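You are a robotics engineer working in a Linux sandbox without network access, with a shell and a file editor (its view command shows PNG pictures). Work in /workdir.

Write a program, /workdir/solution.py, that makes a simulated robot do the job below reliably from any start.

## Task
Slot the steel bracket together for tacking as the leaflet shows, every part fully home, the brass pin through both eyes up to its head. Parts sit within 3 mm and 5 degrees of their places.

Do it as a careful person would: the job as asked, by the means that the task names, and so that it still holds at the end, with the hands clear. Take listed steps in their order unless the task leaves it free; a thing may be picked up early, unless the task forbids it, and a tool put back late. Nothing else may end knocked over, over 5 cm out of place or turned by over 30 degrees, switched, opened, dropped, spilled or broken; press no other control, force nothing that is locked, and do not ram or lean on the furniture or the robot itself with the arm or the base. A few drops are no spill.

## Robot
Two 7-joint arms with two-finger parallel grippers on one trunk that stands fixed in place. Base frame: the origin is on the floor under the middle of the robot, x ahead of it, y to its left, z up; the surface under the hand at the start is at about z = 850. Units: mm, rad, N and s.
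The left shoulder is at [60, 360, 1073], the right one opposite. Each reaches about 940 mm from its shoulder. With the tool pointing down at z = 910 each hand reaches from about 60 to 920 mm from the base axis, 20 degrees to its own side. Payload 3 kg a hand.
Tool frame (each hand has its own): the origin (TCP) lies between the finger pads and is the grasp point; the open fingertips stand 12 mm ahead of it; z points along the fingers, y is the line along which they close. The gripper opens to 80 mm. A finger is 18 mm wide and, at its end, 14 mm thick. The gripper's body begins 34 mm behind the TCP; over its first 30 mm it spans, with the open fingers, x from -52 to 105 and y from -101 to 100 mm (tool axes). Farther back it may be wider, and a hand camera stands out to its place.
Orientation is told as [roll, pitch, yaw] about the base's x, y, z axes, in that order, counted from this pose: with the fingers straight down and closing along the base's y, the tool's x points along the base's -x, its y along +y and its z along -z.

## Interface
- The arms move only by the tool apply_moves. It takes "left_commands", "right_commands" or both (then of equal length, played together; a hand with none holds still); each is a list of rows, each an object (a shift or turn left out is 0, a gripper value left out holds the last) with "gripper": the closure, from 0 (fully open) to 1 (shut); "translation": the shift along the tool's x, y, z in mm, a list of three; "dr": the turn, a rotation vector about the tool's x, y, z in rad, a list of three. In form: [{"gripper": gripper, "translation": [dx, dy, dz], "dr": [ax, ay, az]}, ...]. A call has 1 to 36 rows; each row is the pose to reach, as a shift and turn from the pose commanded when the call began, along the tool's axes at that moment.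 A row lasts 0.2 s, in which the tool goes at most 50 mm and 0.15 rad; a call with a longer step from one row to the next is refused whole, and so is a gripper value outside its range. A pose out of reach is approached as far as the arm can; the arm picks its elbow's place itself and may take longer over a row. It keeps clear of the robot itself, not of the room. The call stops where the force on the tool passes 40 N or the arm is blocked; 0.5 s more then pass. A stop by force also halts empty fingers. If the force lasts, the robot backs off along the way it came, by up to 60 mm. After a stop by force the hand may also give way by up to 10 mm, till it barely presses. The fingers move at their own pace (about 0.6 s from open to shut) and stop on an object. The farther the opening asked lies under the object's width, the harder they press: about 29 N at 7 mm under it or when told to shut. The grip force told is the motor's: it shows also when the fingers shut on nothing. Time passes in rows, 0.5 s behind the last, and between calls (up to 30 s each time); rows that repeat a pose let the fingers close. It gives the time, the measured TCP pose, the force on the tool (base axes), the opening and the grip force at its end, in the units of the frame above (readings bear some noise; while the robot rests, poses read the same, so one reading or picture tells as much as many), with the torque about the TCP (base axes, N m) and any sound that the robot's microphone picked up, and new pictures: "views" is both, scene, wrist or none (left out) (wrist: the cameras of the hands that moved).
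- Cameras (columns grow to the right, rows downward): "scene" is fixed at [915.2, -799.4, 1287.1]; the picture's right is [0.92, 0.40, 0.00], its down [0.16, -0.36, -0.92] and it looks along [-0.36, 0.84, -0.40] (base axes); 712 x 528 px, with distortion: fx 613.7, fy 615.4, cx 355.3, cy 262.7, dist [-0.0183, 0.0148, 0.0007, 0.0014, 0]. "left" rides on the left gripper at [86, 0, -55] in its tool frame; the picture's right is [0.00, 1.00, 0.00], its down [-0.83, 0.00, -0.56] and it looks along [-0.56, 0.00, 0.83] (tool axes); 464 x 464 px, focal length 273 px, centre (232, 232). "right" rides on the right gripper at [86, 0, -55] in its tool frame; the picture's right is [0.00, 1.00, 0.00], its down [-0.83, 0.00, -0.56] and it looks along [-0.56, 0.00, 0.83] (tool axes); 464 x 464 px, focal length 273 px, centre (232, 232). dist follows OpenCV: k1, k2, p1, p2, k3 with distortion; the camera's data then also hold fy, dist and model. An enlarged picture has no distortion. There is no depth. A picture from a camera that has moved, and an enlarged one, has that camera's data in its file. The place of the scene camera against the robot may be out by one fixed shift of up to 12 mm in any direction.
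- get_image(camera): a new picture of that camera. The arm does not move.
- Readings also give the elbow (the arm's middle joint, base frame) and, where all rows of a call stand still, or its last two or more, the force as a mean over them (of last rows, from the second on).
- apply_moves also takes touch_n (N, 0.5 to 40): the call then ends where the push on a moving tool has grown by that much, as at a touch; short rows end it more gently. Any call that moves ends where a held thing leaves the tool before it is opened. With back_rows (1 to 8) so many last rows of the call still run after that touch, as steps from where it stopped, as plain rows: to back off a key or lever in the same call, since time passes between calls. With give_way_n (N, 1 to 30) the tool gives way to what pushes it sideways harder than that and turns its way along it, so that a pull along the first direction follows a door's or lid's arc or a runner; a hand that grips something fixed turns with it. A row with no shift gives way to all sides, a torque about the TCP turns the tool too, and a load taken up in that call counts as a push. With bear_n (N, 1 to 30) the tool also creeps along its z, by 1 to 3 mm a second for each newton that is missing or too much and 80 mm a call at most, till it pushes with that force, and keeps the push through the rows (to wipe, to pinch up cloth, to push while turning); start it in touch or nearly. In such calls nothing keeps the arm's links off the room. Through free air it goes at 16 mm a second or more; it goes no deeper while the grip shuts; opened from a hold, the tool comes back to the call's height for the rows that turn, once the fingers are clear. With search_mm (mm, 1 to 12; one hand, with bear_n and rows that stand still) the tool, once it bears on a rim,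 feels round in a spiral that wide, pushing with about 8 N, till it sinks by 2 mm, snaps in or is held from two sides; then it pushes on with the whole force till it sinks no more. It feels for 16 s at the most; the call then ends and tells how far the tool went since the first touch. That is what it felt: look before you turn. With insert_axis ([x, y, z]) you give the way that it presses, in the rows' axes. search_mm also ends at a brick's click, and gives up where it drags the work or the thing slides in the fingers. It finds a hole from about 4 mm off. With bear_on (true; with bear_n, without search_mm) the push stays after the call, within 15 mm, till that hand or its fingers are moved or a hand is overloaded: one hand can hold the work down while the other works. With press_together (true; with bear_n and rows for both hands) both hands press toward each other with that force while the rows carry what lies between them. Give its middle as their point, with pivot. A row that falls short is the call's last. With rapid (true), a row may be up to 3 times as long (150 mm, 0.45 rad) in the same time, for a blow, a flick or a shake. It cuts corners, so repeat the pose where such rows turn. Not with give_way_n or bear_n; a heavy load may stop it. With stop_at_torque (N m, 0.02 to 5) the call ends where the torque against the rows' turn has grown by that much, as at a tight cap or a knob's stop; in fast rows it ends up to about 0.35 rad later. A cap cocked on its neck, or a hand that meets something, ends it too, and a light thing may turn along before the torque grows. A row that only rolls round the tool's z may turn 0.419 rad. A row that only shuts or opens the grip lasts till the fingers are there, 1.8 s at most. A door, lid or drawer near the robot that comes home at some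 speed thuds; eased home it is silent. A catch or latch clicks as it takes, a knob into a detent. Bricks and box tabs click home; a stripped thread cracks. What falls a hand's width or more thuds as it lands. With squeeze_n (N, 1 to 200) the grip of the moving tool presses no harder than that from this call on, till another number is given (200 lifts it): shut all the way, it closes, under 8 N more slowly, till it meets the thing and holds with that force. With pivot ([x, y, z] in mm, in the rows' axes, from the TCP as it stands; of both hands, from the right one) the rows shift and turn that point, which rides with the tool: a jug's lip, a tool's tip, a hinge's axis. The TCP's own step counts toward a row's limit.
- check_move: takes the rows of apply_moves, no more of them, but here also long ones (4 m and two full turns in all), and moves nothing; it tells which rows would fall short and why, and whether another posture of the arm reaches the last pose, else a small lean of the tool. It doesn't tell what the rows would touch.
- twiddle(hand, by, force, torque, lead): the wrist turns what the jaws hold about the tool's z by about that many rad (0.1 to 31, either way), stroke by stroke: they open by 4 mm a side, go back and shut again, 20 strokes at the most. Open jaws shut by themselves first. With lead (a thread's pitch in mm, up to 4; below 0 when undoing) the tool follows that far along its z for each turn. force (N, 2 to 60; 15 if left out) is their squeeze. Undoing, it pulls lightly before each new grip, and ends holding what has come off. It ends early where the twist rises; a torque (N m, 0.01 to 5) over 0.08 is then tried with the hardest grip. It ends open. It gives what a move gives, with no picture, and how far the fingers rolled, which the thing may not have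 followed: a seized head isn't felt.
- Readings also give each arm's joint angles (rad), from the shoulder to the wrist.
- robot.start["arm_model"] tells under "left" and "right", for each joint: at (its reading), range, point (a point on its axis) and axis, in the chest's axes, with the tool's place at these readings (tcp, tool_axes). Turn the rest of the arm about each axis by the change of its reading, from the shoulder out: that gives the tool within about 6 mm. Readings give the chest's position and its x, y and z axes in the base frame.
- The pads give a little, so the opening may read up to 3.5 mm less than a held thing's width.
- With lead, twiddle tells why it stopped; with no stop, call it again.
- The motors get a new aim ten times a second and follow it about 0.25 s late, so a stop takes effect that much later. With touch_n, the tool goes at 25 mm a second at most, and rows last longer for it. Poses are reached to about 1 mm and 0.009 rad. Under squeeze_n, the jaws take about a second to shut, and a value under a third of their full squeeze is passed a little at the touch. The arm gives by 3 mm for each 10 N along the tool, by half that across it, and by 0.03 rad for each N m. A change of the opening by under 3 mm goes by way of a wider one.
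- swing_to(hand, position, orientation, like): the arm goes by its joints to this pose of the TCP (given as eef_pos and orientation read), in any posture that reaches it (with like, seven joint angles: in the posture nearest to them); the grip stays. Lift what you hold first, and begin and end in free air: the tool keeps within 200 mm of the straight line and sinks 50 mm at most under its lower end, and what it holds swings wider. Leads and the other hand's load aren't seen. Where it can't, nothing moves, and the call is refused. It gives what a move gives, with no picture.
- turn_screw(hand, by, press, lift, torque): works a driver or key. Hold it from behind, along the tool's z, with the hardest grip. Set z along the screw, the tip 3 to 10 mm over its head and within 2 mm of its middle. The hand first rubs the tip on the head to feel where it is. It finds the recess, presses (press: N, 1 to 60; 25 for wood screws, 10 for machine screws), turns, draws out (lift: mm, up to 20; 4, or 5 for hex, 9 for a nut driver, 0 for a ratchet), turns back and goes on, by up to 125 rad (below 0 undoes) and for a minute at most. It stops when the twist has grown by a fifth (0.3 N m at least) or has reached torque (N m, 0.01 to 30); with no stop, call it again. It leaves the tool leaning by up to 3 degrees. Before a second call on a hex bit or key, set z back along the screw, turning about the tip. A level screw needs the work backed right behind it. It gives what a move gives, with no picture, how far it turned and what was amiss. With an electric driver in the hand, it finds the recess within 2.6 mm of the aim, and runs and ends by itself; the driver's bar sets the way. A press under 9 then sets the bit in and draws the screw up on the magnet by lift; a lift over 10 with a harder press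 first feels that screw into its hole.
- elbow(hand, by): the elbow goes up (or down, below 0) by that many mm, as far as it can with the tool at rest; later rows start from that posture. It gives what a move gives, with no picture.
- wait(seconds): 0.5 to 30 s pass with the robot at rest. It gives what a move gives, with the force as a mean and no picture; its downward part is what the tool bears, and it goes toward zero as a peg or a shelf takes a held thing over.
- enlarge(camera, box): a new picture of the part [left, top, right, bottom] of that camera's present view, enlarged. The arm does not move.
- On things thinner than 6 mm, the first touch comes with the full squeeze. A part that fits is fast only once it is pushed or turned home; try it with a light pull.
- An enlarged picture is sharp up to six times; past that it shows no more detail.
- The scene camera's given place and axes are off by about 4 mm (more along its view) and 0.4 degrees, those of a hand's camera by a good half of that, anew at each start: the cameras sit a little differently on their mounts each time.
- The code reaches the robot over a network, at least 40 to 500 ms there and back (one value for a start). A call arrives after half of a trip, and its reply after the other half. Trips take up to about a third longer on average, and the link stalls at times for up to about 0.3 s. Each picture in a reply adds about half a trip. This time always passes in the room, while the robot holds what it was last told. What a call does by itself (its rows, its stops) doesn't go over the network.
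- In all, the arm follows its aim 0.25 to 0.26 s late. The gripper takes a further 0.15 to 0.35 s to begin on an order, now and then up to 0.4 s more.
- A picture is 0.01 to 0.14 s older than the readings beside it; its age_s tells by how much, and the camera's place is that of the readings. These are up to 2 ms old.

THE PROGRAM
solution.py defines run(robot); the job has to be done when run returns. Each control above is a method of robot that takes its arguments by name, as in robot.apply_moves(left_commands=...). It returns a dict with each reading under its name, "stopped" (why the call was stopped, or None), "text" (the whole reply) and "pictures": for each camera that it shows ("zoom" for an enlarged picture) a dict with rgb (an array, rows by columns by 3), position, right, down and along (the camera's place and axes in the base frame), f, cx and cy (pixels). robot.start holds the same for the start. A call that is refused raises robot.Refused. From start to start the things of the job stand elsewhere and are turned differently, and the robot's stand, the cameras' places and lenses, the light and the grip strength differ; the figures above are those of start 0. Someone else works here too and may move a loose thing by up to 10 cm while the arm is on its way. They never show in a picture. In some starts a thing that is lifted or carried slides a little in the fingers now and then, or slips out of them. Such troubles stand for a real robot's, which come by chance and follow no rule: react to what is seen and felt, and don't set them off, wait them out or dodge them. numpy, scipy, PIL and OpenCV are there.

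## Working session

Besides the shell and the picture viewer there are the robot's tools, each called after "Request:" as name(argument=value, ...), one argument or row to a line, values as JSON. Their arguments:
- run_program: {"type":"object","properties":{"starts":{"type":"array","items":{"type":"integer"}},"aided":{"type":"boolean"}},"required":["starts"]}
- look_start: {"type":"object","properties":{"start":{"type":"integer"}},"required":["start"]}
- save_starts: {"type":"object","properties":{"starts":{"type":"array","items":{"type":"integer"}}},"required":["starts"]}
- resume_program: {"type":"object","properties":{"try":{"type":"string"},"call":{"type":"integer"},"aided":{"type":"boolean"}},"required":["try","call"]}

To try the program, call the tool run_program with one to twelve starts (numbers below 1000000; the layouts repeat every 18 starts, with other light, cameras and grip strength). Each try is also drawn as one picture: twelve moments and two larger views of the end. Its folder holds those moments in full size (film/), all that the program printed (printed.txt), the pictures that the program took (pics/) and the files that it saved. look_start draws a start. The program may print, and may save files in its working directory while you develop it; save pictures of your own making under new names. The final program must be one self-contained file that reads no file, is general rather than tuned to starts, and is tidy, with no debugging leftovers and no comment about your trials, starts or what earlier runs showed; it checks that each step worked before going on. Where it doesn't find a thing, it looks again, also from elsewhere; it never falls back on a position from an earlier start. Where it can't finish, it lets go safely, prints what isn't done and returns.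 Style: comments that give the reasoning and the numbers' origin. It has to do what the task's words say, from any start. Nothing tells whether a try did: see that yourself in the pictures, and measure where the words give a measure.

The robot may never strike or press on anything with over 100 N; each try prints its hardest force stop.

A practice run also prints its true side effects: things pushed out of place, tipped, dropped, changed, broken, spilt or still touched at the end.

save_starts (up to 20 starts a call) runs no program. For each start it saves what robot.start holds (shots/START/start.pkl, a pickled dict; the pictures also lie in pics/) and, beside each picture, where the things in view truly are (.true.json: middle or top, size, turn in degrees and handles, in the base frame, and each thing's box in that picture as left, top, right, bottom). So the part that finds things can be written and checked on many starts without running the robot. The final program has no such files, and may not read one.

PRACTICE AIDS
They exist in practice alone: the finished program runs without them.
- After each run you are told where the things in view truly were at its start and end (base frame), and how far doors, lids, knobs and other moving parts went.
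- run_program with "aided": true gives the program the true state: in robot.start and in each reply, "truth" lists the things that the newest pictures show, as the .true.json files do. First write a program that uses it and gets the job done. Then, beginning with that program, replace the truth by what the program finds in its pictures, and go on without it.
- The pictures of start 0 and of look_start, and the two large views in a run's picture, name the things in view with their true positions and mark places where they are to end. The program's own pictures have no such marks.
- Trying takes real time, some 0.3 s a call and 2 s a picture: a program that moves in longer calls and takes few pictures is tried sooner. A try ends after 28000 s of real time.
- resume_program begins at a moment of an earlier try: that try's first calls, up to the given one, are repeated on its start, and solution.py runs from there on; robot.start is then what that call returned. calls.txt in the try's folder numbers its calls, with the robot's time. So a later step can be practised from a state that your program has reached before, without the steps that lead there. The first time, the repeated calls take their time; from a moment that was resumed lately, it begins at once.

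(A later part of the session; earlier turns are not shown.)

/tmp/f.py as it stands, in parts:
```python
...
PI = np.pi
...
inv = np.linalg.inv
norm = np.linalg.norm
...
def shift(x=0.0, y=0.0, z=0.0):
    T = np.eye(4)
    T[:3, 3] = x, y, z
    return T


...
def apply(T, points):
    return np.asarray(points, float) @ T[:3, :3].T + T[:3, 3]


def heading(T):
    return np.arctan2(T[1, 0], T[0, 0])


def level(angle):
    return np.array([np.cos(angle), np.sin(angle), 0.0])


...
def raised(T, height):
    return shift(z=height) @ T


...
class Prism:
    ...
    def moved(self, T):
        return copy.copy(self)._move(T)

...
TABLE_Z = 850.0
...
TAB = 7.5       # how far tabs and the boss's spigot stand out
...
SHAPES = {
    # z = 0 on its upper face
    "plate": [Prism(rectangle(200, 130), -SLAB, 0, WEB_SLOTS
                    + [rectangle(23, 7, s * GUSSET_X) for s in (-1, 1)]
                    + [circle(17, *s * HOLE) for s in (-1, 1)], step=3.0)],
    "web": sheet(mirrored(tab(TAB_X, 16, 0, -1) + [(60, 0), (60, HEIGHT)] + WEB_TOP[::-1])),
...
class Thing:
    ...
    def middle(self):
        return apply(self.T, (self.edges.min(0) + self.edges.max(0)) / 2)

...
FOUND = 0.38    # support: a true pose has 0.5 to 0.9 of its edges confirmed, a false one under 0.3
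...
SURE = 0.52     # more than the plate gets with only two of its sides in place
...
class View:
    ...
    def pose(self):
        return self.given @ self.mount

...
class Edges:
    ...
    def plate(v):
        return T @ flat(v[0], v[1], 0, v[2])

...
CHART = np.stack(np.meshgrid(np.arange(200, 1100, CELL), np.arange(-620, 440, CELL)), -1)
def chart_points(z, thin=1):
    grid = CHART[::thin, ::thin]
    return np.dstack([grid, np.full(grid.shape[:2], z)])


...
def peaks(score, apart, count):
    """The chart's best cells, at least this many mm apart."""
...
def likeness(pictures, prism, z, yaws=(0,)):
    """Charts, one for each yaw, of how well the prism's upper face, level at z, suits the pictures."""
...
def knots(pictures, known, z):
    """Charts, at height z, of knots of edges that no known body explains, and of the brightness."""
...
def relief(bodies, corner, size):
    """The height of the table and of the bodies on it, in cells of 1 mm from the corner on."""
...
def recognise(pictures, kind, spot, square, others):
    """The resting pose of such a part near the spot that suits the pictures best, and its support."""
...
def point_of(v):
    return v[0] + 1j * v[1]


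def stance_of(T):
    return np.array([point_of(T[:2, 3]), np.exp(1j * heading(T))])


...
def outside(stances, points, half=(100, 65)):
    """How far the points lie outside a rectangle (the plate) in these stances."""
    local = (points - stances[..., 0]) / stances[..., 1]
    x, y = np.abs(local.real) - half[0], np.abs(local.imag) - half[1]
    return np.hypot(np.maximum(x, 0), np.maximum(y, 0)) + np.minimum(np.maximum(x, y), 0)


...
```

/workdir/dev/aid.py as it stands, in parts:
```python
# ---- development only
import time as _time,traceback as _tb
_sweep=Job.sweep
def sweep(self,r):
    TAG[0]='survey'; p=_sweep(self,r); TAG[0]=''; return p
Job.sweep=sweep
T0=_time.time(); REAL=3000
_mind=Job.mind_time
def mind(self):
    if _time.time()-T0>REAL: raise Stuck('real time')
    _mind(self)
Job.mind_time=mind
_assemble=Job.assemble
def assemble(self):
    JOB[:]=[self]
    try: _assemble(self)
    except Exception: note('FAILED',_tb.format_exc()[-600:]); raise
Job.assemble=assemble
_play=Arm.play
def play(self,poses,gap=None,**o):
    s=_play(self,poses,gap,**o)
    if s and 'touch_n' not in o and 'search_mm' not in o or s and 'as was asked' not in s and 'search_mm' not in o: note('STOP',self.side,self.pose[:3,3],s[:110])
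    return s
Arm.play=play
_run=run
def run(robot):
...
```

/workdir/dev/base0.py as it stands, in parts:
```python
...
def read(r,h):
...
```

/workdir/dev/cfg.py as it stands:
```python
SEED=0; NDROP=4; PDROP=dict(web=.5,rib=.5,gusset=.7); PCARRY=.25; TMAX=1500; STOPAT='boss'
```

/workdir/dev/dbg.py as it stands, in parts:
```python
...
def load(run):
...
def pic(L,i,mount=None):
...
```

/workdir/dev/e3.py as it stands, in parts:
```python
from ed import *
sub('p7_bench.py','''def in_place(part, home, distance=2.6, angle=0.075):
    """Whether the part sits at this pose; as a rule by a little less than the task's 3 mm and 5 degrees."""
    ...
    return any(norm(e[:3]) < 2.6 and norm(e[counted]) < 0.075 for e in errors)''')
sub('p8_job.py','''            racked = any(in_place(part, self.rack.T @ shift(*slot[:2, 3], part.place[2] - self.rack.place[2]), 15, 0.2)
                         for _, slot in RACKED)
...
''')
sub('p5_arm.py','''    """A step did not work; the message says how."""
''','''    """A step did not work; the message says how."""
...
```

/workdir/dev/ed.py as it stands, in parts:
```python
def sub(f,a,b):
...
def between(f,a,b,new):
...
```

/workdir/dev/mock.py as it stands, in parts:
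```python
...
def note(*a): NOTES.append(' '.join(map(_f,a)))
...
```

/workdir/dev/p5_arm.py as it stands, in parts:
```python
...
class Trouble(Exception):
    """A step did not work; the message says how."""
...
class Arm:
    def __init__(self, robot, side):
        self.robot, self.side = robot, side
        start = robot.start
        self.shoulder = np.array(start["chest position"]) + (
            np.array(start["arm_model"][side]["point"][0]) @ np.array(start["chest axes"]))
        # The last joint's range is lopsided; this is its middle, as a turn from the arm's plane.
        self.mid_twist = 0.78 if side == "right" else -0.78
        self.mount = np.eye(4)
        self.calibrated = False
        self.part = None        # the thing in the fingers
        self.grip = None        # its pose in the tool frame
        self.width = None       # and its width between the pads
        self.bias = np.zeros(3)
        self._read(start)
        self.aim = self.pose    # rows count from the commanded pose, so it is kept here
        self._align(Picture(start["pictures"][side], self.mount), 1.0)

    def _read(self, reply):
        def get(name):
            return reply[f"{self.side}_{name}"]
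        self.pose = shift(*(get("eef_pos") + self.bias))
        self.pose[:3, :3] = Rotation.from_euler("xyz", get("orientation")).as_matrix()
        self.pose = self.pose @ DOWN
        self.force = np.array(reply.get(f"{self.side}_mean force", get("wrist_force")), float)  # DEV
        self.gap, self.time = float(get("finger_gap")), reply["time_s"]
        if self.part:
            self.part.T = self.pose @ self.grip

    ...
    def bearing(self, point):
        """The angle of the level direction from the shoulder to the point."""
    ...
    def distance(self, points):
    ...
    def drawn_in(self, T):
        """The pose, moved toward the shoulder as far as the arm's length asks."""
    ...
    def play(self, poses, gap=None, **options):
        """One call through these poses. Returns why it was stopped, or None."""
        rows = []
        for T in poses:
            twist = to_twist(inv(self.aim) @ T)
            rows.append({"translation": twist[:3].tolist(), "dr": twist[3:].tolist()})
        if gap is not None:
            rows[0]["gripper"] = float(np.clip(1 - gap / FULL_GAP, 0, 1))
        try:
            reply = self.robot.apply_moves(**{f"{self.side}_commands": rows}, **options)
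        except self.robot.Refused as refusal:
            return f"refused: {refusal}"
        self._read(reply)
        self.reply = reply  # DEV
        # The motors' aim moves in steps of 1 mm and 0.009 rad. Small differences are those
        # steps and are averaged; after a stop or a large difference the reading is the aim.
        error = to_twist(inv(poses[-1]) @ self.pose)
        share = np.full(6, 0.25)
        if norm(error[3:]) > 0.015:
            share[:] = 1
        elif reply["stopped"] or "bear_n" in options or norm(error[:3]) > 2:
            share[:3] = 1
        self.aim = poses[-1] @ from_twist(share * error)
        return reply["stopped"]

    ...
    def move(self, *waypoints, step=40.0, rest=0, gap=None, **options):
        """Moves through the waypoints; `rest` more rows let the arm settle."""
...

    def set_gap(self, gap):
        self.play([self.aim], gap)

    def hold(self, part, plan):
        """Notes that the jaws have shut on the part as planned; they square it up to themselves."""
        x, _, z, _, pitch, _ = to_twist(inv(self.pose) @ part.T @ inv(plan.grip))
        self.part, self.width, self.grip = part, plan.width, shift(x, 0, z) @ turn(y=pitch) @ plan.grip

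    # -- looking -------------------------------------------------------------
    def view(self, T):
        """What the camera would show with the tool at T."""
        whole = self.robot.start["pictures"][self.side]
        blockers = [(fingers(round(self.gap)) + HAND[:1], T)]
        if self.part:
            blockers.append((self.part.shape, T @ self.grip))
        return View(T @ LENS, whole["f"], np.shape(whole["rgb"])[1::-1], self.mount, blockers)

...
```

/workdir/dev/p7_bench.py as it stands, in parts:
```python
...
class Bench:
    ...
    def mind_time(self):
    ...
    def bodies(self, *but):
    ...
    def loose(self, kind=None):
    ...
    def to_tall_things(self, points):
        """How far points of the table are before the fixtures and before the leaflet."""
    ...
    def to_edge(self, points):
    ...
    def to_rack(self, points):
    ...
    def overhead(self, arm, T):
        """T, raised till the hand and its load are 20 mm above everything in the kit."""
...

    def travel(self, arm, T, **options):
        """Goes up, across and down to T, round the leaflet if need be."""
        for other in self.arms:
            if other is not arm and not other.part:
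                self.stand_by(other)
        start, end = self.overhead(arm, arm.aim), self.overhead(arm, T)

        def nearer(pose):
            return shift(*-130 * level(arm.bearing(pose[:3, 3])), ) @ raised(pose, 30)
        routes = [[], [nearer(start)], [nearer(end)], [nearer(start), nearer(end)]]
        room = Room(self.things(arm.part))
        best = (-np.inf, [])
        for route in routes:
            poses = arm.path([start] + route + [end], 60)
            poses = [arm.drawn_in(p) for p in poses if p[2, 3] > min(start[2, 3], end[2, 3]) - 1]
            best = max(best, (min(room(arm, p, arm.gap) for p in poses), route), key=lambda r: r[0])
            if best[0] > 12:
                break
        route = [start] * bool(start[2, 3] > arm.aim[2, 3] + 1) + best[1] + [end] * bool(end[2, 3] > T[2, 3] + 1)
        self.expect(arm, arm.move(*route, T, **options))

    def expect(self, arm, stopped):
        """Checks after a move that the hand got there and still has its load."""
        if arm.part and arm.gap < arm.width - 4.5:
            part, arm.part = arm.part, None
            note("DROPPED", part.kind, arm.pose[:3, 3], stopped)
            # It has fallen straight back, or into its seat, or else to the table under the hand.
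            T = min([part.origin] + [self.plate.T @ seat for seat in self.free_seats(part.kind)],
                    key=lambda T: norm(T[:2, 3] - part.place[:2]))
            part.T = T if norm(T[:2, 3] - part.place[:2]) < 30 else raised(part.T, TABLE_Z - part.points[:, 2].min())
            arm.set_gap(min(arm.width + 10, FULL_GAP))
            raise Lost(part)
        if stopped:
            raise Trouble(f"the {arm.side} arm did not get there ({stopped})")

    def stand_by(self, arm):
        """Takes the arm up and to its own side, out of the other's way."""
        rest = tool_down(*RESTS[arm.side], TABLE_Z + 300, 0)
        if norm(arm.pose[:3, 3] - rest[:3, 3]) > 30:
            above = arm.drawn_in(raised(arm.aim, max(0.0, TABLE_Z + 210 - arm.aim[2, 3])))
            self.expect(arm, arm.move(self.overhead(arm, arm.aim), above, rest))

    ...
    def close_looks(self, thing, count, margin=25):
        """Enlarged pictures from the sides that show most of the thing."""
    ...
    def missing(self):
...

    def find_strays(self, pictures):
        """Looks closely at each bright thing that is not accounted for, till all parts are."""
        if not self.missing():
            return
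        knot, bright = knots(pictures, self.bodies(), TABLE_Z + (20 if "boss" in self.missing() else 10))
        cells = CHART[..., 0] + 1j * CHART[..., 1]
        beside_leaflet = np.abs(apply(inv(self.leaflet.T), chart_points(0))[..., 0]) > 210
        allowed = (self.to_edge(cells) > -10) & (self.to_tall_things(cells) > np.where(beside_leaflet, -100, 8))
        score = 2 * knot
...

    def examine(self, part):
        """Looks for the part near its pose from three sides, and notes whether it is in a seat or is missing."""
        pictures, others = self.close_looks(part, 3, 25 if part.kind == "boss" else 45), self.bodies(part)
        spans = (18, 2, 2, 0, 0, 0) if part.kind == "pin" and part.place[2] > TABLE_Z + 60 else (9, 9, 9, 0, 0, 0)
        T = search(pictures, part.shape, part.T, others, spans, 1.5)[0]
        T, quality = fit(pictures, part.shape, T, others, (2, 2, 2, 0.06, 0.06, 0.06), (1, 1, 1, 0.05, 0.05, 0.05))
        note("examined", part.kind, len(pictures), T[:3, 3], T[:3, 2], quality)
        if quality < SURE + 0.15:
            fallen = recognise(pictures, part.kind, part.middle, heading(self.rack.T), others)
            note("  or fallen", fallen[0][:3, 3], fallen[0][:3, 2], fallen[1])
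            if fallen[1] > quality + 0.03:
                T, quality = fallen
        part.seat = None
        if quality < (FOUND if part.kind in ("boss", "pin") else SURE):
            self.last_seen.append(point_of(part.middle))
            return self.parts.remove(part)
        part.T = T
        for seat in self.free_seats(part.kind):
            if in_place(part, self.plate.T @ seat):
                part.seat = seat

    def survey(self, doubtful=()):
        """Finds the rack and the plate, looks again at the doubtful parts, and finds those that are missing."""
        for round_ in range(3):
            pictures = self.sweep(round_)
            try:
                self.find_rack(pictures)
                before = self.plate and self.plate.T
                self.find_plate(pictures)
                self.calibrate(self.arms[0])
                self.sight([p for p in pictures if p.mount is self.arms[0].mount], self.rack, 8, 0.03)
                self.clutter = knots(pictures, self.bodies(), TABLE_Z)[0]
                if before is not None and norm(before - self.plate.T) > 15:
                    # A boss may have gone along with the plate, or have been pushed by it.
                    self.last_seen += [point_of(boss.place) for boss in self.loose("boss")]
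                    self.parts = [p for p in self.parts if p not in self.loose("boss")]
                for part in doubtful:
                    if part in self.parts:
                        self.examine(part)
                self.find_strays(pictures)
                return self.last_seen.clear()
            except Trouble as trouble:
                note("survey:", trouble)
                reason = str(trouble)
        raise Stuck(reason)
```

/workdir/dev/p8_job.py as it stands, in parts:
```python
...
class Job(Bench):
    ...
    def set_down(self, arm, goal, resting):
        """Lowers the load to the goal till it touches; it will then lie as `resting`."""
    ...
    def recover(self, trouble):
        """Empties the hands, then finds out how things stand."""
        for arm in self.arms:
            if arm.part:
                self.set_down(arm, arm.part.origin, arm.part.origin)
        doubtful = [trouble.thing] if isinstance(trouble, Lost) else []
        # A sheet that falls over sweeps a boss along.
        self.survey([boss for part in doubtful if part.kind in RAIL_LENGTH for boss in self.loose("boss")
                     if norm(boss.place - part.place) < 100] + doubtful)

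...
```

```bash
cd /workdir; ls runs | tail -20; cat solution.py; python3 - <<'E'
import pickle,glob
f=sorted(glob.glob('/workdir/shots/*/start.pkl'))
import numpy as np
for g in f[:20]:
    s=pickle.load(open(g,'rb'))
    print(g.split('/')[-2], s['left_eef_pos'], s['right_eef_pos'], s['left_orientation'], s['right_orientation'])
print([list(x) for x in s['arm_model']['left']['range']])
E
```

```text
022_start63
022_start64
022_start66
022_start70
022_start75
022_start80
023_start109
023_start110
023_start112
023_start113
023_start114
023_start115
023_start117
023_start119
023_start121
023_start122
023_start123
023_start124
024_start124
025_start124
def run(robot):
    def show(t,r): print(t,r.get('stopped'),r['time_s'],r['right_eef_pos'],r['right_orientation'],r['right_joint angles'],r['right_elbow'],r['left_eef_pos'],r['left_joint angles'],[l for l in r['text'].split('\n') if not l.startswith(('left_','right_','chest','time','stops')) and 'allow a turn' not in l])
    show('up',robot.apply_moves(right_commands=[{'translation':[0,0,-30*k]} for k in range(1,7)]))
    for hand,pos,like in (('right',[624,-292,1150],[0.08,0.044,0.04,1.8,0,1.3,0.12]),('left',[624,245,1177],[0.11,0.04,0.093,1.747,-0.003,1.354,0.204])):
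        try: show('swing',robot.swing_to(hand=hand,position=pos,orientation=[0,0,0],like=like))
        except robot.Refused as e: print('refused',e)
    show('x',robot.apply_moves(right_commands=[{'translation':[0,0,10]}]*3))
0 [624.4, 245.3, 1176.7] [624.6, -291.7, 1096.3] [0.0, 0.0, 0.0] [0.0, 0.0, 0.0]
1 [522.2, 112.5, 1133.3] [498.0, -227.2, 1176.6] [0.0, 0.0, 0.0] [0.0, 0.0, 0.0]
10 [505.4, 159.6, 1161.2] [565.5, -368.4, 1132.2] [0.0, 0.0, 0.0] [0.0, 0.0, 0.0]
11 [470.3, 216.9, 1129.4] [545.5, -155.3, 1110.8] [0.0, 0.0, 0.0] [0.0, 0.0, 0.0]
12 [569.5, 120.0, 1173.9] [507.4, -416.8, 1107.5] [0.0, 0.0, 0.0] [0.0, 0.0, 0.0]
13 [494.9, 167.1, 1168.7] [621.4, -272.8, 1093.4] [0.0, 0.0, 0.0] [0.0, 0.0, 0.0]
14 [641.7, 238.7, 1175.4] [494.7, -229.0, 1134.2] [0.0, 0.0, 0.0] [0.0, 0.0, 0.0]
15 [477.3, 215.6, 1187.7] [472.3, -225.4, 1122.8] [0.0, 0.0, 0.0] [0.0, 0.0, 0.0]
16 [591.6, 207.3, 1142.3] [428.9, -287.4, 1102.1] [0.0, 0.0, 0.0] [0.0, 0.0, 0.0]
17 [523.2, 223.1, 1105.9] [634.7, -162.0, 1093.9] [0.0, 0.0, 0.0] [0.0, 0.0, 0.0]
2 [576.7, 230.3, 1160.7] [477.0, -244.7, 1144.5] [0.0, 0.0, 0.0] [0.0, 0.0, 0.0]
3 [409.2, 31.8, 1094.2] [454.0, -405.5, 1193.5] [0.0, 0.0, 0.0] [0.0, 0.0, 0.0]
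4 [563.2, 268.0, 1182.6] [584.3, -323.3, 1159.0] [0.0, 0.0, 0.0] [0.0, 0.0, 0.0]
5 [597.2, 221.7, 1137.2] [610.2, -258.4, 1088.6] [0.0, 0.0, 0.0] [0.0, 0.0, 0.0]
6 [501.7, 235.9, 1167.4] [503.4, -208.7, 1133.0] [0.0, 0.0, 0.0] [0.0, 0.0, 0.0]
7 [511.6, 268.0, 1136.3] [518.7, -154.7, 1175.5] [0.0, 0.0, 0.0] [0.0, 0.0, 0.0]
8 [406.6, 56.0, 1106.5] [541.5, -380.2, 1086.5] [0.0, 0.0, 0.0] [0.0, 0.0, 0.0]
9 [577.9, 180.8, 1093.5] [532.4, -220.4, 1167.4] [0.0, 0.0, 0.0] [0.0, 0.0, 0.0]
[[-2.86234, 2.86234], [-1.72788, 1.72788], [-2.86234, 2.86234], [0.10472, 3.03687], [-2.86234, 2.86234], [-0.57596, 3.12414], [-3.64774, 2.07694]]
```

```bash
cd /workdir/runs/023_start124; ls | head; head -c 1500 calls.txt; echo; grep -n "STOP\|SETBACK\|FAILED" notes.txt | head -20; cat ../024_start124/printed.txt | cut -c1-600; cat ../025_start124/printed.txt | cut -c1-600
```

```text
calls.txt
film
film.png
log.pkl
notes.txt
pics
printed.txt
solution.py
1 3.3 s apply_moves
2 5.6 s apply_moves
3 5.8 s get_image
4 9.4 s apply_moves
5 13.9 s apply_moves
6 14.1 s get_image
7 17.2 s apply_moves
8 17.4 s get_image
9 20.1 s apply_moves
10 20.3 s get_image
11 47.1 s apply_moves
12 47.4 s enlarge
13 51.3 s apply_moves
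14 51.5 s enlarge
15 54.2 s apply_moves
16 54.4 s enlarge
17 58.5 s apply_moves
18 58.8 s enlarge
19 62.9 s apply_moves
20 63.1 s enlarge
21 83.4 s apply_moves
22 83.6 s enlarge
23 87.7 s apply_moves
24 87.9 s enlarge
25 93.3 s apply_moves
26 93.5 s enlarge
27 97.6 s apply_moves
28 97.8 s enlarge
29 105.6 s apply_moves
30 105.8 s enlarge
31 110.6 s apply_moves
32 111.9 s apply_moves
33 114.0 s apply_moves
34 116.8 s apply_moves
35 117.1 s enlarge
36 121.0 s apply_moves
37 122.3 s apply_moves
38 125.4 s apply_moves
39 125.7 s enlarge
40 129.3 s apply_moves
41 129.5 s get_image
42 134.7 s apply_moves
43 136.6 s apply_moves
44 141.9 s apply_moves
45 145.0 s apply_moves
46 145.2 s get_image
47 149.8 s apply_moves
48 150.0 s get_image
49 153.8 s apply_moves
50 155.2 s apply_moves
51 157.3 s apply_moves
52 158.5 s apply_moves
53 164.0 s apply_moves
54 167.6 s apply_moves
55 167.8 s get_image
56 171.3 s apply_moves
57 175.9 s apply_moves
58 176.1 s get_image
59 179.2 s apply_moves
60 179.4 s get_image
61 182.1 s apply_moves
62 182.3 s get_image
63 211.4 s apply_moves
64 211.6 s enlarge
65 215.7 s apply_moves
66 215.9 s enlarge
67 220.0 s apply_moves
68 220.2 s enlarge
69 229.5 s apply_moves
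70 229.7 s get_image
71 237.2 s appl
27:[18] STOP right [434.9 -76.9 984.7] stopped in row 7 (right hand): the held thing left the tool; the commanded pose is now the measured one
29:[18] SETBACK the web is not where it was
73:[50] SETBACK the rib is not where it was
104:[72] SETBACK the gusset is not where it was
183:[123] SETBACK the right arm did not get there (the arm fell short)
184:[123] SETBACK the right arm did not get there (the arm fell short)
185:[123] SETBACK the right arm did not get there (the arm fell short)
186:[123] SETBACK the right arm did not get there (the arm fell short)
187:[123] SETBACK the right arm did not get there (the arm fell short)
188:[123] SETBACK the right arm did not get there (the arm fell short)
189:[123] SETBACK the right arm did not get there (the arm fell short)
190:[123] SETBACK the right arm did not get there (the arm fell short)
191:[123] FAILED   ~~~~~~~~~~~^^^^^^^^^^^^^^^^^^^^^^^^^^^^^^^^^^^^^^^^^^^^^^^^^^^^^^^^^
time_s: 922.8
left_eef_pos: [349.0, 376.1, 1153.7]
left_orientation: [0.002, -0.002, 0.0]
left_wrist_force: [0.5, -0.2, -0.3]
left_wrist_torque: [-0.02, 0.01, -0.02]
left_finger_gap: 33.8
left_grip_force: 0.0
left_joint angles: [-2.302, 1.117, 2.557, 2.566, -0.522, 1.611, 0.534]
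left_elbow: [-73.9, 576.7, 1268.7]
right_eef_pos: [483.9, 101.0, 967.5]
right_orientation: [0.0, -0.004, 2.218]
right_wrist_force: [-0.1, -0.4, 0.0]
right_wrist_torque: [0.05, -0.02, 0.02]
right_finger_gap: 72.1
right_grip_force: 0.1
right_joint angles: [2.857, -1.175, -1.613, 1.796, -1.189, 1.443, -0.742]
right_elbow: [364.0, -363.7, 1193.9]
right hand out of reach, approached as far as the arm can: row 10 (row 10: joint 1 at its end (1 is at the shoulder); short by 7.0 mm and 0.035 rad)
right joints allow a turn about the tool's z of: [2.793, -2.793]
chest position: [-0.0, -0.1, 1073.0]
chest axes: [[1.0, 0.0, 0.0001], [0.0, 1.0, 0.0001], [-0.0001, -0.0001, 1.0]]
stops so far: 1, the hardest at 40 N
None [483.8, 101.4, 1006.2] [2.855, -1.131, -1.566, 1.763, -1.136, 1.492, -0.757] [358.3, -363.3, 1210.6] time_s: 924.3 | left_eef_pos: [349.0, 376.2, 1153.6] | left_orientation: [0.002, -0.002, 0.0] | left_wrist_force: [-0.9, -0.5, 0.3] | left_wrist_torque: [0.0, -0.02, 0.02] | left_finger_gap: 33.8 | left_grip_force: 0.1 | left_joint angles: [-2.302, 1.117, 2.557, 2.566, -0.522, 1.611, 0.534] | left_elbow: [-73.9, 57
right hand would fall short: row 2, 3, 5 (row 2: joint 1 at its end (1 is at the shoulder); short by 112.0 mm and 0.0 rad; another posture of the arm reaches the last pose)
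None [483.5, 101.6, 1006.3] [2.859, -1.045, -1.623, 1.768, -1.059, 1.429, -0.785] [345.6, -357.6, 1226.8] time_s: 925.6 | left_eef_pos: [349.0, 376.3, 1153.6] | left_orientation: [0.002, -0.002, 0.0] | left_wrist_force: [1.1, 0.0, -0.7] | left_wrist_torque: [-0.01, -0.02, -0.01] | left_finger_gap: 33.8 | left_grip_force: 0.1 | left_joint angles: [-2.302, 1.117, 2.557, 2.566, -0.522, 1.611, 0.534] | left_elbow: [-73.9, 
None [483.7, 101.4, 1006.3] [2.857, -1.045, -1.623, 1.768, -1.059, 1.429, -0.785] [345.6, -357.6, 1226.8] time_s: 926.7 | left_eef_pos: [349.0, 376.1, 1153.6] | left_orientation: [0.002, -0.002, 0.0] | left_wrist_force: [-0.3, -0.4, 0.1] | left_wrist_torque: [0.0, -0.01, 0.0] | left_finger_gap: 33.8 | left_grip_force: 0.1 | left_joint angles: [-2.302, 1.117, 2.557, 2.566, -0.52, 1.611, 0.534] | left_elbow: [-73.9, 576.
up None 924.3 [485.4, 101.0, 1068.0] [0.0, -0.004, 2.218] [2.859, -0.89, -1.62, 1.696, -0.894, 1.45, -0.864] [322.3, -351.3, 1271.6] [348.8, 376.3, 1153.6] [-2.302, 1.117, 2.557, 2.566, -0.52, 1.611, 0.534] ['right hand out of reach, approached as far as the arm can: row 4 (row 4: joint 1 at its end (1 is at the shoulder); short by 19.0 mm and 0.0 rad)']
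swing None 929.7 [623.7, -292.5, 1150.4] [0.002, -0.002, 0.002] [0.323, 0.017, -0.206, 1.843, 0.005, 1.281, 0.113] [147.1, -349.4, 1388.4] [349.0, 376.2, 1153.6] [-2.302, 1.119, 2.557, 2.566, -0.522, 1.611, 0.534] []
swing None 934.6 [623.7, -292.3, 1150.6] [0.0, -0.002, 0.002] [0.323, 0.017, -0.206, 1.843, 0.005, 1.281, 0.113] [147.1, -349.4, 1388.4] [623.4, 245.1, 1177.1] [0.091, 0.037, 0.113, 1.751, -0.005, 1.351, 0.201] []
x None 935.9 [624.8, -292.2, 1139.8] [0.0, -0.002, 0.002] [0.323, 0.024, -0.204, 1.862, 0.005, 1.255, 0.113] [150.9, -348.7, 1387.3] [623.5, 245.1, 1177.1] [0.089, 0.037, 0.115, 1.751, -0.005, 1.353, 0.201] []
```

```bash
cd /workdir/runs; for d in 01[6-9]_* 02[0-3]_*; do [ -f $d/notes.txt ] && grep -q "left the tool" $d/notes.txt && ! grep -q INJECT $d/notes.txt && { echo == $d; grep -A14 "left the tool" $d/notes.txt | grep "left the tool\|examined\|or fallen\|stray" | cut -c1-120| head -12; }; done | head -90
```

```text
== 016_start19
[91] SETBACK the right arm did not get there (stopped in row 1 (right hand): the held thing left the tool; the commanded
<run_path>.Trouble: the right arm did not get there (stopped in row 1 (right hand): the held thing left the tool; the co
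== 017_start32
[140] DROPPED boss [450.5 -129.7 960.4] stopped in row 7 (left hand): the held thing left the tool; the commanded pose i
[146] examined boss [444.2 -122.9 856.7] [0.074 -0.023 1.0] 0.21
[148] stray [482.0 -136.0] 2 boss [466.5 -133.3 862.3] [1.0 -0.3 0.001] 0.61
== 019_start22
[35] DROPPED rib [607.0 94.7 976.0] stopped in row 6 (right hand): the held thing left the tool; the commanded pose is n
[41] examined rib [603.3 92.7 870.7] [-0.043 -0.038 1.0] 0.48
== 019_start69
[35] DROPPED web [429.6 -8.7 979.3] stopped in row 6 (right hand): the held thing left the tool; the commanded pose is n
[41] examined web [430.4 -7.1 869.2] [-0.000 -0.001 1.0] 0.73
== 023_start110
[46] STOP right [500.9 -109.1 974.5] stopped in row 9 (right hand): the held thing left the tool; the commanded pose is 
[46] DROPPED rib [500.9 -109.1 974.5] stopped in row 9 (right hand): the held thing left the tool; the commanded pose is
[53] examined rib 3 [510.2 -111.9 853.4] [-0.082 0.037 1.0] 0.24
[53]   or fallen [517.2 -148.9 849.5] [-0.011 -0.064 1.0] 0.36
[56] stray [500.0 -76.0] 3 rib [502.3 -118.7 852.8] [0.5 0.2 0.8] 0.30
[59] stray [354.0 -146.0] 3 rib [386.0 -114.5 859.6] [0.3 -0.4 0.8] 0.28
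[62] stray [564.0 -140.0] 3 rib [530.0 -110.8 892.0] [0.4 0.4 -0.8] 0.27
[65] stray [430.0 0.000] 3 rib [478.8 -18.3 854.1] [-0.4 -0.4 0.9] 0.37
[67] stray [360.0 -212.0] 2 rib [384.3 -233.2 857.6] [0.061 -0.3 0.9] 0.29
[70] stray [564.0 -280.0] 3 rib [527.5 -272.0 849.9] [-0.007 0.003 1.0] 0.26
[73] stray [630.0 -214.0] 3 rib [604.2 -233.6 851.7] [0.2 0.2 1.0] 0.22
[76] stray [356.0 -76.0] 3 rib [335.9 -30.2 852.1] [0.4 -0.4 0.8] 0.26
== 023_start117
[18] STOP right [814.8 -87.3 959.4] stopped in row 7 (right hand): the held thing left the tool; the commanded pose is n
[18] DROPPED boss [814.8 -87.3 959.4] stopped in row 7 (right hand): the held thing left the tool; the commanded pose is
[25] examined boss 3 [815.1 -89.2 865.6] [-0.005 -0.005 1.0] 0.73
[39] STOP right [731.4 -247.5 928.3] stopped in row 12 (right hand): the held thing left the tool; the commanded pose is
[39] DROPPED web [731.4 -247.5 928.3] stopped in row 12 (right hand): the held thing left the tool; the commanded pose i
[46] examined web 3 [731.6 -246.0 858.2] [-0.003 -0.002 1.0] 0.78
[47] STOP right [703.6 -222.8 983.5] stopped in row 16 (right hand): the held thing left the tool; the commanded pose is
[47] DROPPED web [703.6 -222.8 983.5] stopped in row 16 (right hand): the held thing left the tool; the commanded pose i
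[54] examined web 3 [700.1 -210.9 850.4] [-0.080 -0.004 1.0] 0.19
[54]   or fallen [685.9 -203.7 860.6] [0.8 -0.7 -0.000] 0.76
[57] examined web 3 [614.1 -256.6 860.8] [0.8 -0.7 0.007] 0.49
[57]   or fallen [617.3 -259.1 861.2] [0.8 -0.7 0.003] 0.79
== 023_start123
[13] STOP right [586.5 -221.7 957.1] stopped in row 8 (right hand): the held thing left the tool; the commanded pose is 
[13] DROPPED boss [586.5 -221.7 957.1] stopped in row 8 (right hand): the held thing left the tool; the commanded pose i
[20] examined boss 3 [585.2 -222.8 857.6] [0.004 -0.011 1.0] 0.67
[93] STOP left [760.3 10.1 954.9] stopped in row 7 (left hand): the held thing left the tool; the commanded pose is now 
[93] DROPPED boss [760.3 10.1 954.9] stopped in row 7 (left hand): the held thing left the tool; the commanded pose is n
[100] examined boss 3 [760.5 10.9 857.2] [-0.025 -0.001 1.0] 0.69
== 023_start124
[18] STOP right [434.9 -76.9 984.7] stopped in row 7 (right hand): the held thing left the tool; the commanded pose is n
[18] DROPPED web [434.9 -76.9 984.7] stopped in row 7 (right hand): the held thing left the tool; the commanded pose is 
[25] examined boss 3 [372.9 -86.5 861.6] [-0.7 -0.7 -0.012] 0.58
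[25]   or fallen [372.9 -86.5 861.6] [-0.7 -0.7 -0.004] 0.59
[28] examined web 3 [435.0 -74.3 869.7] [-0.067 -0.069 1.0] 0.74
```

```bash
cd /workdir/dev; mkdir -p bak23; cp p*.py bak23/; cat > e1.py <<'E'
from ed import *
f='p5_arm.py'
sub(f,'''        self.gap, self.time = float(get("finger_gap")), reply["time_s"]
''','''        self.gap, self.joints, self.time = float(get("finger_gap")), np.array(get("joint angles")), reply["time_s"]
''')
sub(f,'''        self.aim = self.pose    # rows count from the commanded pose, so it is kept here
''','''        self.aim = self.pose    # rows count from the commanded pose, so it is kept here
        self.lag = np.zeros(3)  # the way that it went in the last half second of a call that was cut short
''')
sub(f,'''        self.reply = reply  # DEV
''','''        self.reply = reply  # DEV
        places = np.array([T[:3, 3] for T in poses])
        row = norm(places - self.pose[:3, 3], axis=1).argmin()
        self.lag = (places[row] - places[max(row - 2, 0)]) * (norm(places[row] - places[-1]) > 1)
''')
sub(f,'''    def set_gap(self, gap):
''','''    def wound_up(self):
        """Whether a joint that turns about the arm's length is at its stop, 2.86 rad in arm_model."""
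        return np.abs(self.joints[[0, 2, 4]]).max() > 2.83

    def swing_back(self):
        """Goes by the joints into the first posture, at a height that leaves room for the swing's sag."""
        position, orientation, joints = (list(self.robot.start[f"{self.side}_{name}"])
                                         for name in ("eef_pos", "orientation", "joint angles"))
        position[2] = TABLE_Z + 330
        try:
            self._read(self.robot.swing_to(hand=self.side, position=position, orientation=orientation, like=joints))
        except self.robot.Refused as refusal:
            raise Trouble(f"the {self.side} arm cannot be unwound ({refusal})")
        self.aim = self.pose

    def set_gap(self, gap):
''')
f='p7_bench.py'
between(f,'''    def travel(self, arm, T, **options):
''','''        def nearer(pose):''','''    def route(self, arm, T):
        """Waypoints up, across and down to T, round the leaflet if need be."""
        start, end = self.overhead(arm, arm.aim), self.overhead(arm, T)

''')
sub(f,'''            return shift(*-130 * level(arm.bearing(pose[:3, 3])), ) @ raised(pose, 30)''','''            return shift(*-130 * level(arm.bearing(pose[:3, 3]))) @ raised(pose, 30)''')
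between(f,'''        route = [start] * bool(start''','''    def expect(self''','''        return [start] * bool(start[2, 3] > arm.aim[2, 3] + 1) + best[1] + [end] * bool(end[2, 3] > T[2, 3] + 1) + [T]

    def follow(self, arm, route, **options):
        """Moves along route(). Many long moves can wind the arm up; then it is unwound and tries again."""
        stopped = arm.move(*route(), **options)
        if stopped and arm.wound_up():
            self.unwind(arm)
            stopped = arm.move(*route(), **options)
        self.expect(arm, stopped)

    def unwind(self, arm):
        note("UNWIND", arm.side, arm.joints, arm.pose[:3, 3])
        arm.move(arm.drawn_in(raised(arm.aim, max(0.0, TABLE_Z + 300 - arm.aim[2, 3]))), step=20)   # as far as it can
        self.expect(arm, None)
        if self.overhead(arm, arm.pose)[2, 3] > arm.pose[2, 3] + 10:
            raise Trouble(f"the {arm.side} arm cannot rise")
        arm.swing_back()

    def travel(self, arm, T, **options):
        for other in self.arms:
            if other is not arm and not other.part:
                self.stand_by(other)
        self.follow(arm, lambda: self.route(arm, T), **options)

''')
sub(f,'''            note("DROPPED", part.kind, arm.pose[:3, 3], stopped)
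''','''            note("DROPPED", part.kind, arm.pose[:3, 3], arm.lag, stopped)
            part.T = shift(*-arm.lag) @ part.T      # the news of a slip comes late
''')
between(f,'''        if norm(arm.pose[:3, 3] - rest[:3, 3]) > 30:''','''    # -- looking''','''
        def route():
            above = arm.drawn_in(raised(arm.aim, max(0.0, TABLE_Z + 210 - arm.aim[2, 3])))
            return self.overhead(arm, arm.aim), above, rest
        if norm(arm.pose[:3, 3] - rest[:3, 3]) > 30:
            self.follow(arm, route)

''')
between(f,'''    def find_strays(self, pictures):''','''    def examine(self''','''    def suspects(self, pictures, kind):
        """Cells of the chart where a missing part of this kind may be, the likeliest first."""
        cells = CHART[..., 0] + 1j * CHART[..., 1]
        beside_leaflet = np.abs(apply(inv(self.leaflet.T), chart_points(0))[..., 0]) > 210
        likely = 1.0 * (self.to_edge(cells) > -10) * (self.to_tall_things(cells) > np.where(beside_leaflet, -100, 8))
        if self.last_seen:      # nothing falls, rolls or is moved much over 100 mm
            likely *= np.exp(-np.min([np.abs(cells - place) for place in self.last_seen], axis=0) / 100)
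        knot, bright = knots(pictures, self.bodies(), TABLE_Z + (20 if kind == "boss" else 10))
        prism = SHAPES[kind][0]
        if kind == "boss":      # one that stands shows a ring, 21 mm above what it stands on
            raised_floor = np.minimum(outside(stance_of(self.plate.T), cells), self.to_rack(cells)) < 8
            ring = np.maximum(*(likeness(pictures, prism, TABLE_Z + z)[0] * where
                                for z, where in ((21, 1), (30, raised_floor))))
            return list(peaks((2 * knot + ring) * bright * likely, 22, 12))
        if kind == "pin":
            return list(peaks(knot * bright * likely, 35, 10))
        # A flat part shows its outline, on the table, on the rack's board or on its rails.
        face = prism.moved(shift(*-prism.middle) @ inv(prism.frame))
        yaws = np.linspace(0, 2 * PI, int(norm(prism.half[:2])), endpoint=False)
        outline = np.max([likeness(pictures, face, TABLE_Z + z, yaws).max(0) for z in (6, 17, 30)], axis=0)
        return list(peaks(outline * np.minimum(4 * likely, 1), 35, 4)) + list(peaks(knot * bright * likely, 35, 4))

    def find_stray(self, pictures, kind):
        """Looks closely at each suspect, till no part of this kind is missing."""
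        small = kind == "boss"
        for cell in self.suspects(pictures, kind):
            if kind not in self.missing():
                return
            if any(p.shape[0].distance(p.T, np.r_[CHART[cell], p.middle[2]][None], 12)[0] < (12 if small else 0)
                   for p in self.loose()):
                continue
            dummy = Thing("boss", shift(*CHART[cell], relief(self.bodies(), CHART[cell] - 8, 16).max() + TAB))
            self.mind_time()
            try:
                close = self.close_looks(dummy, *((2, 25) if small else (3, 70)))
            except Trouble:     # what is out of the arms' reach is none of the kit
                note("stray out of reach", CHART[cell])
                continue
            T, quality = recognise(close, kind, dummy.place, heading(self.rack.T), self.bodies())
            note("stray", CHART[cell], len(close), kind, T[:3, 3], T[:3, 2], quality)
            if quality > (FOUND + 0.07 if small else SURE):
                self.parts.append(Thing(kind, T))

''')
sub(f,'''                self.find_strays(pictures)
''','''                # Bosses come first, since another part may have come to rest on one.
                for kind in sorted(set(self.missing()), key=lambda kind: (kind != "boss", kind)):
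                    self.find_stray(pictures, kind)
                if self.missing():
                    raise Trouble(f"a {self.missing()[0]} is not to be seen")
''')
f='p8_job.py'
sub(f,'''        for arm in self.arms:
            if arm.part:
                self.set_down(arm, arm.part.origin, arm.part.origin)
        doubtful''','''        for arm in self.arms:
            if arm.wound_up():
                self.unwind(arm)
            if arm.part:
                self.set_down(arm, arm.part.origin, arm.part.origin)
        doubtful''')
E
python3 e1.py && python3 final.py /tmp/f.py && python3 -c "import ast;ast.parse(open('/tmp/f.py').read())"; grep -n "clutter\|find_strays" p*.py aid.py inj.py mock.py; sed -n 268,328p p8_job.py
```

```text
2283 lines; longest 127
p7_bench.py:31:        self.clutter = None     # a chart of the table's holes and stains
p7_bench.py:384:                self.clutter = knots(pictures, self.bodies(), TABLE_Z)[0]
p8_job.py:310:        clutter = np.where(self.clutter > 0, self.clutter, 0.03)
p8_job.py:311:        clutter = cv2.dilate(clutter, np.ones((15, 15)))[::5, ::5]
p8_job.py:312:        cost = np.abs(spots - point_of(boss.place)) + 30 * np.maximum(awkward, 0) + 3000 * clutter
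mock.py:23:    self.rack=Thing('rack',T); self.leaflet=Thing('leaflet',T@LEAF.get(n,shift(190,190,-12))); self.fixtures=Thing('fixtures',T); self.clutter=np.zeros(CHART.shape[:2])
    def tow(self, leg, arm, angles):
        """Slides the plate along one leg."""
        self.calibrate(arm)
        note("hook", arm.side, np.round(leg), np.array(angles))
        self.travel(arm, self.overhead(arm, towing_pose(self.plate.T, leg, *angles)), gap=FULL_GAP, rest=3)
        self.sight([arm.picture()], self.plate)
        T, before = towing_pose(self.plate.T, leg, *angles), stance_of(self.plate.T)
        # The plate slides under 5 to 8 N; about twice that keeps a hook in its hole.
        options = dict(bear_n=13, insert_axis=(-T[2, :3]).tolist()) if leg[2] else {}
        self.expect(arm, arm.move(self.overhead(arm, T), raised(T, 4 if leg[2] else 0), step=8, touch_n=6))
        if leg[2]:
            arm.play([arm.aim] * 6, **options)
            if T[2, 3] - arm.pose[2, 3] < 3:    # a corner of the fingertip is on the rim
                note("rim", T[2, 3] - arm.pose[2, 3])
                arm.play([arm.aim] * 2, search_mm=4, **options)
        note("hooked", T[2, 3] - arm.pose[2, 3], arm.force)
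        start, idle = point_of(arm.pose[:2, 3]), 0 if leg[2] else 7
        way = before[1] * leg[1] * (1 + idle / abs(leg[1]))
        # The plate's edge lifts a rake by some 2 mm, so that is aimed at the table once it bears.
        low = raised(arm.aim, 0 if leg[2] else TABLE_Z + 0.5 - apply(arm.pose, hand_points(FULL_GAP))[:, 2].min())
        stopped = arm.move(*(shift(s * way.real, s * way.imag) @ low for s in (12 / abs(way), 1)), step=5, **options)
        note("towed", T[2, 3] - arm.pose[2, 3], arm.force, stopped)
        share = max(0, abs(point_of(arm.pose[:2, 3]) - start) - idle) / abs(leg[1])
        self.carry(self.plate, pose_of(towed(before, leg * [1, share, 1])[-1], TABLE_Z + SLAB))
        self.expect(arm, arm.move(raised(arm.aim, 15), self.overhead(arm, raised(arm.aim, 80)), step=20, rest=3))
        try:
            self.sight([arm.picture()], self.plate, 20, 0.2)
        except Lost:    # the fingers slipped on the way
            note("tow slipped")
            T = self.viewpoint(arm, self.plate.place, 0, 350)
            self.find_plate([arm.picture() if T is None else self.look(arm, T)])

    def free_spots(self, boss, track, margin):
        """Spots of the table for the boss, this far from other things and the plate's track; the best first."""
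        spots = CHART[::5, ::5, 0] + 1j * CHART[::5, ::5, 1]
        free = (self.clearance(spots) > margin) & (outside(track[:, None, None], spots).min(0) > margin + 12)
        for other in self.loose():
            free &= np.abs(spots - point_of(other.middle)) > (40 if other is boss else margin + 25)
        # It is best where an upright hand can take it on to the plate, and not on one of the table's holes.
        onward = np.min([np.maximum(np.abs(spots - point_of(arm.shoulder)), abs(track[-1, 0] - point_of(arm.shoulder)))
                         for arm in self.arms], axis=0)
        awkward = np.maximum(onward + 25 - EASY_REACH, 115 - self.to_tall_things(spots))
        clutter = np.where(self.clutter > 0, self.clutter, 0.03)
        clutter = cv2.dilate(clutter, np.ones((15, 15)))[::5, ::5]
        cost = np.abs(spots - point_of(boss.place)) + 30 * np.maximum(awkward, 0) + 3000 * clutter
        found = []
        for spot in spots[free][np.argsort(cost[free])]:
            if all(abs(spot - other) > 50 for other in found):
                found.append(spot)
                yield np.array([spot.real, spot.imag, TABLE_Z])

    def park(self, boss, track):
        """Stands the boss upright on the table, clear of the plate's track."""
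        def stand(thing, spot):
            # It would tip at 0.6 rad, so one that lay on its side may be let go 0.25 aslant.
            goals = [shift(*spot) @ turn(z=yaw) @ shift(z=8 * abs(tilt)) @ turn(y=tilt) @ shift(z=TAB)
                     for yaw in np.arange(24) * PI / 12 for tilt in ([0] if thing.T[2, 2] > 0.8 else [-0.25, 0.25])]
            return plan_transfer(self.arms, thing, goals, self.things(boss))
        for spot in itertools.islice(self.free_spots(boss, track, 32), 6):
            plan = stand(boss, spot)
            if plan:
```

```bash
cd /workdir/dev; cat > h4.py <<'E'
from dbg import *
import time
D=pickle.load(open('strays.pkl','rb'))
rng=np.random.default_rng(0)
for n,ps,th,kind,xy in D:
    P=[pic(ps,j) for j in range(4)]; t0=time.time()
    b=Job.__new__(Job); b.parts=[Thing(k,T) for k,T in th if k not in('rack','leaflet','plate')]
    for k,T in th:
        if k in('rack','leaflet','plate'): setattr(b,k,Thing(k,T))
    b.fixtures=Thing('fixtures',[T for k,T,h in ps[3]['things'] if k=='fixtures'][0])
    out=[]
    for d in (40,110,150):
        b.last_seen=[point_of(xy)+d*np.exp(2j*PI*rng.random())]
        out.append([i for i,c in enumerate(b.suspects(P,kind)) if norm(CHART[c]-xy)<30])
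    print(n,kind,out,'%.0fs'%(time.time()-t0),flush=True)
E
timeout 550 python3 h4.py; cat mk.sh
```

```text
110 rib [[0], [0], [0]] 37s
110 rib [[0], [0], [0]] 38s
63 web [[0, 7], [0], [0]] 50s
64 rib [[0], [0], [0]] 38s
70 web [[0, 4, 7], [0], [0]] 45s
66 rib [[0], [0], [0]] 38s
75 gusset [[0, 5, 7], [0, 5], [0, 6]] 28s
57 gusset [[0], [0], [0]] 28s
cd /workdir/dev; cat p[0-9]_*.py rec.py "$@" > ../solution.py; python3 -m py_compile ../solution.py
```

```bash
cd /workdir/dev; cat >> inj.py <<'E'
_insert=Job.insert
def insert(self,arm,*a):
    key=('unwind',arm.side)
    if key not in INJ['done'] and arm.part.kind in UNW:
        INJ['done'].add(key); self.unwind(arm); note('INJECT unwound',arm.side,arm.pose[:3,3],arm.joints)
    return _insert(self,arm,*a)
Job.insert=insert
E
echo "SEED=3; NDROP=3; PDROP=dict(web=.15,rib=.15,gusset=.3,deck=.5,lug=.4,pin=.6); PCARRY=.3; TMAX=2400; STOPAT=None; UNW=('rib','boss')" > cfg.py; sh mk.sh aid.py inj.py cfg.py
```

```text
(no output)
```

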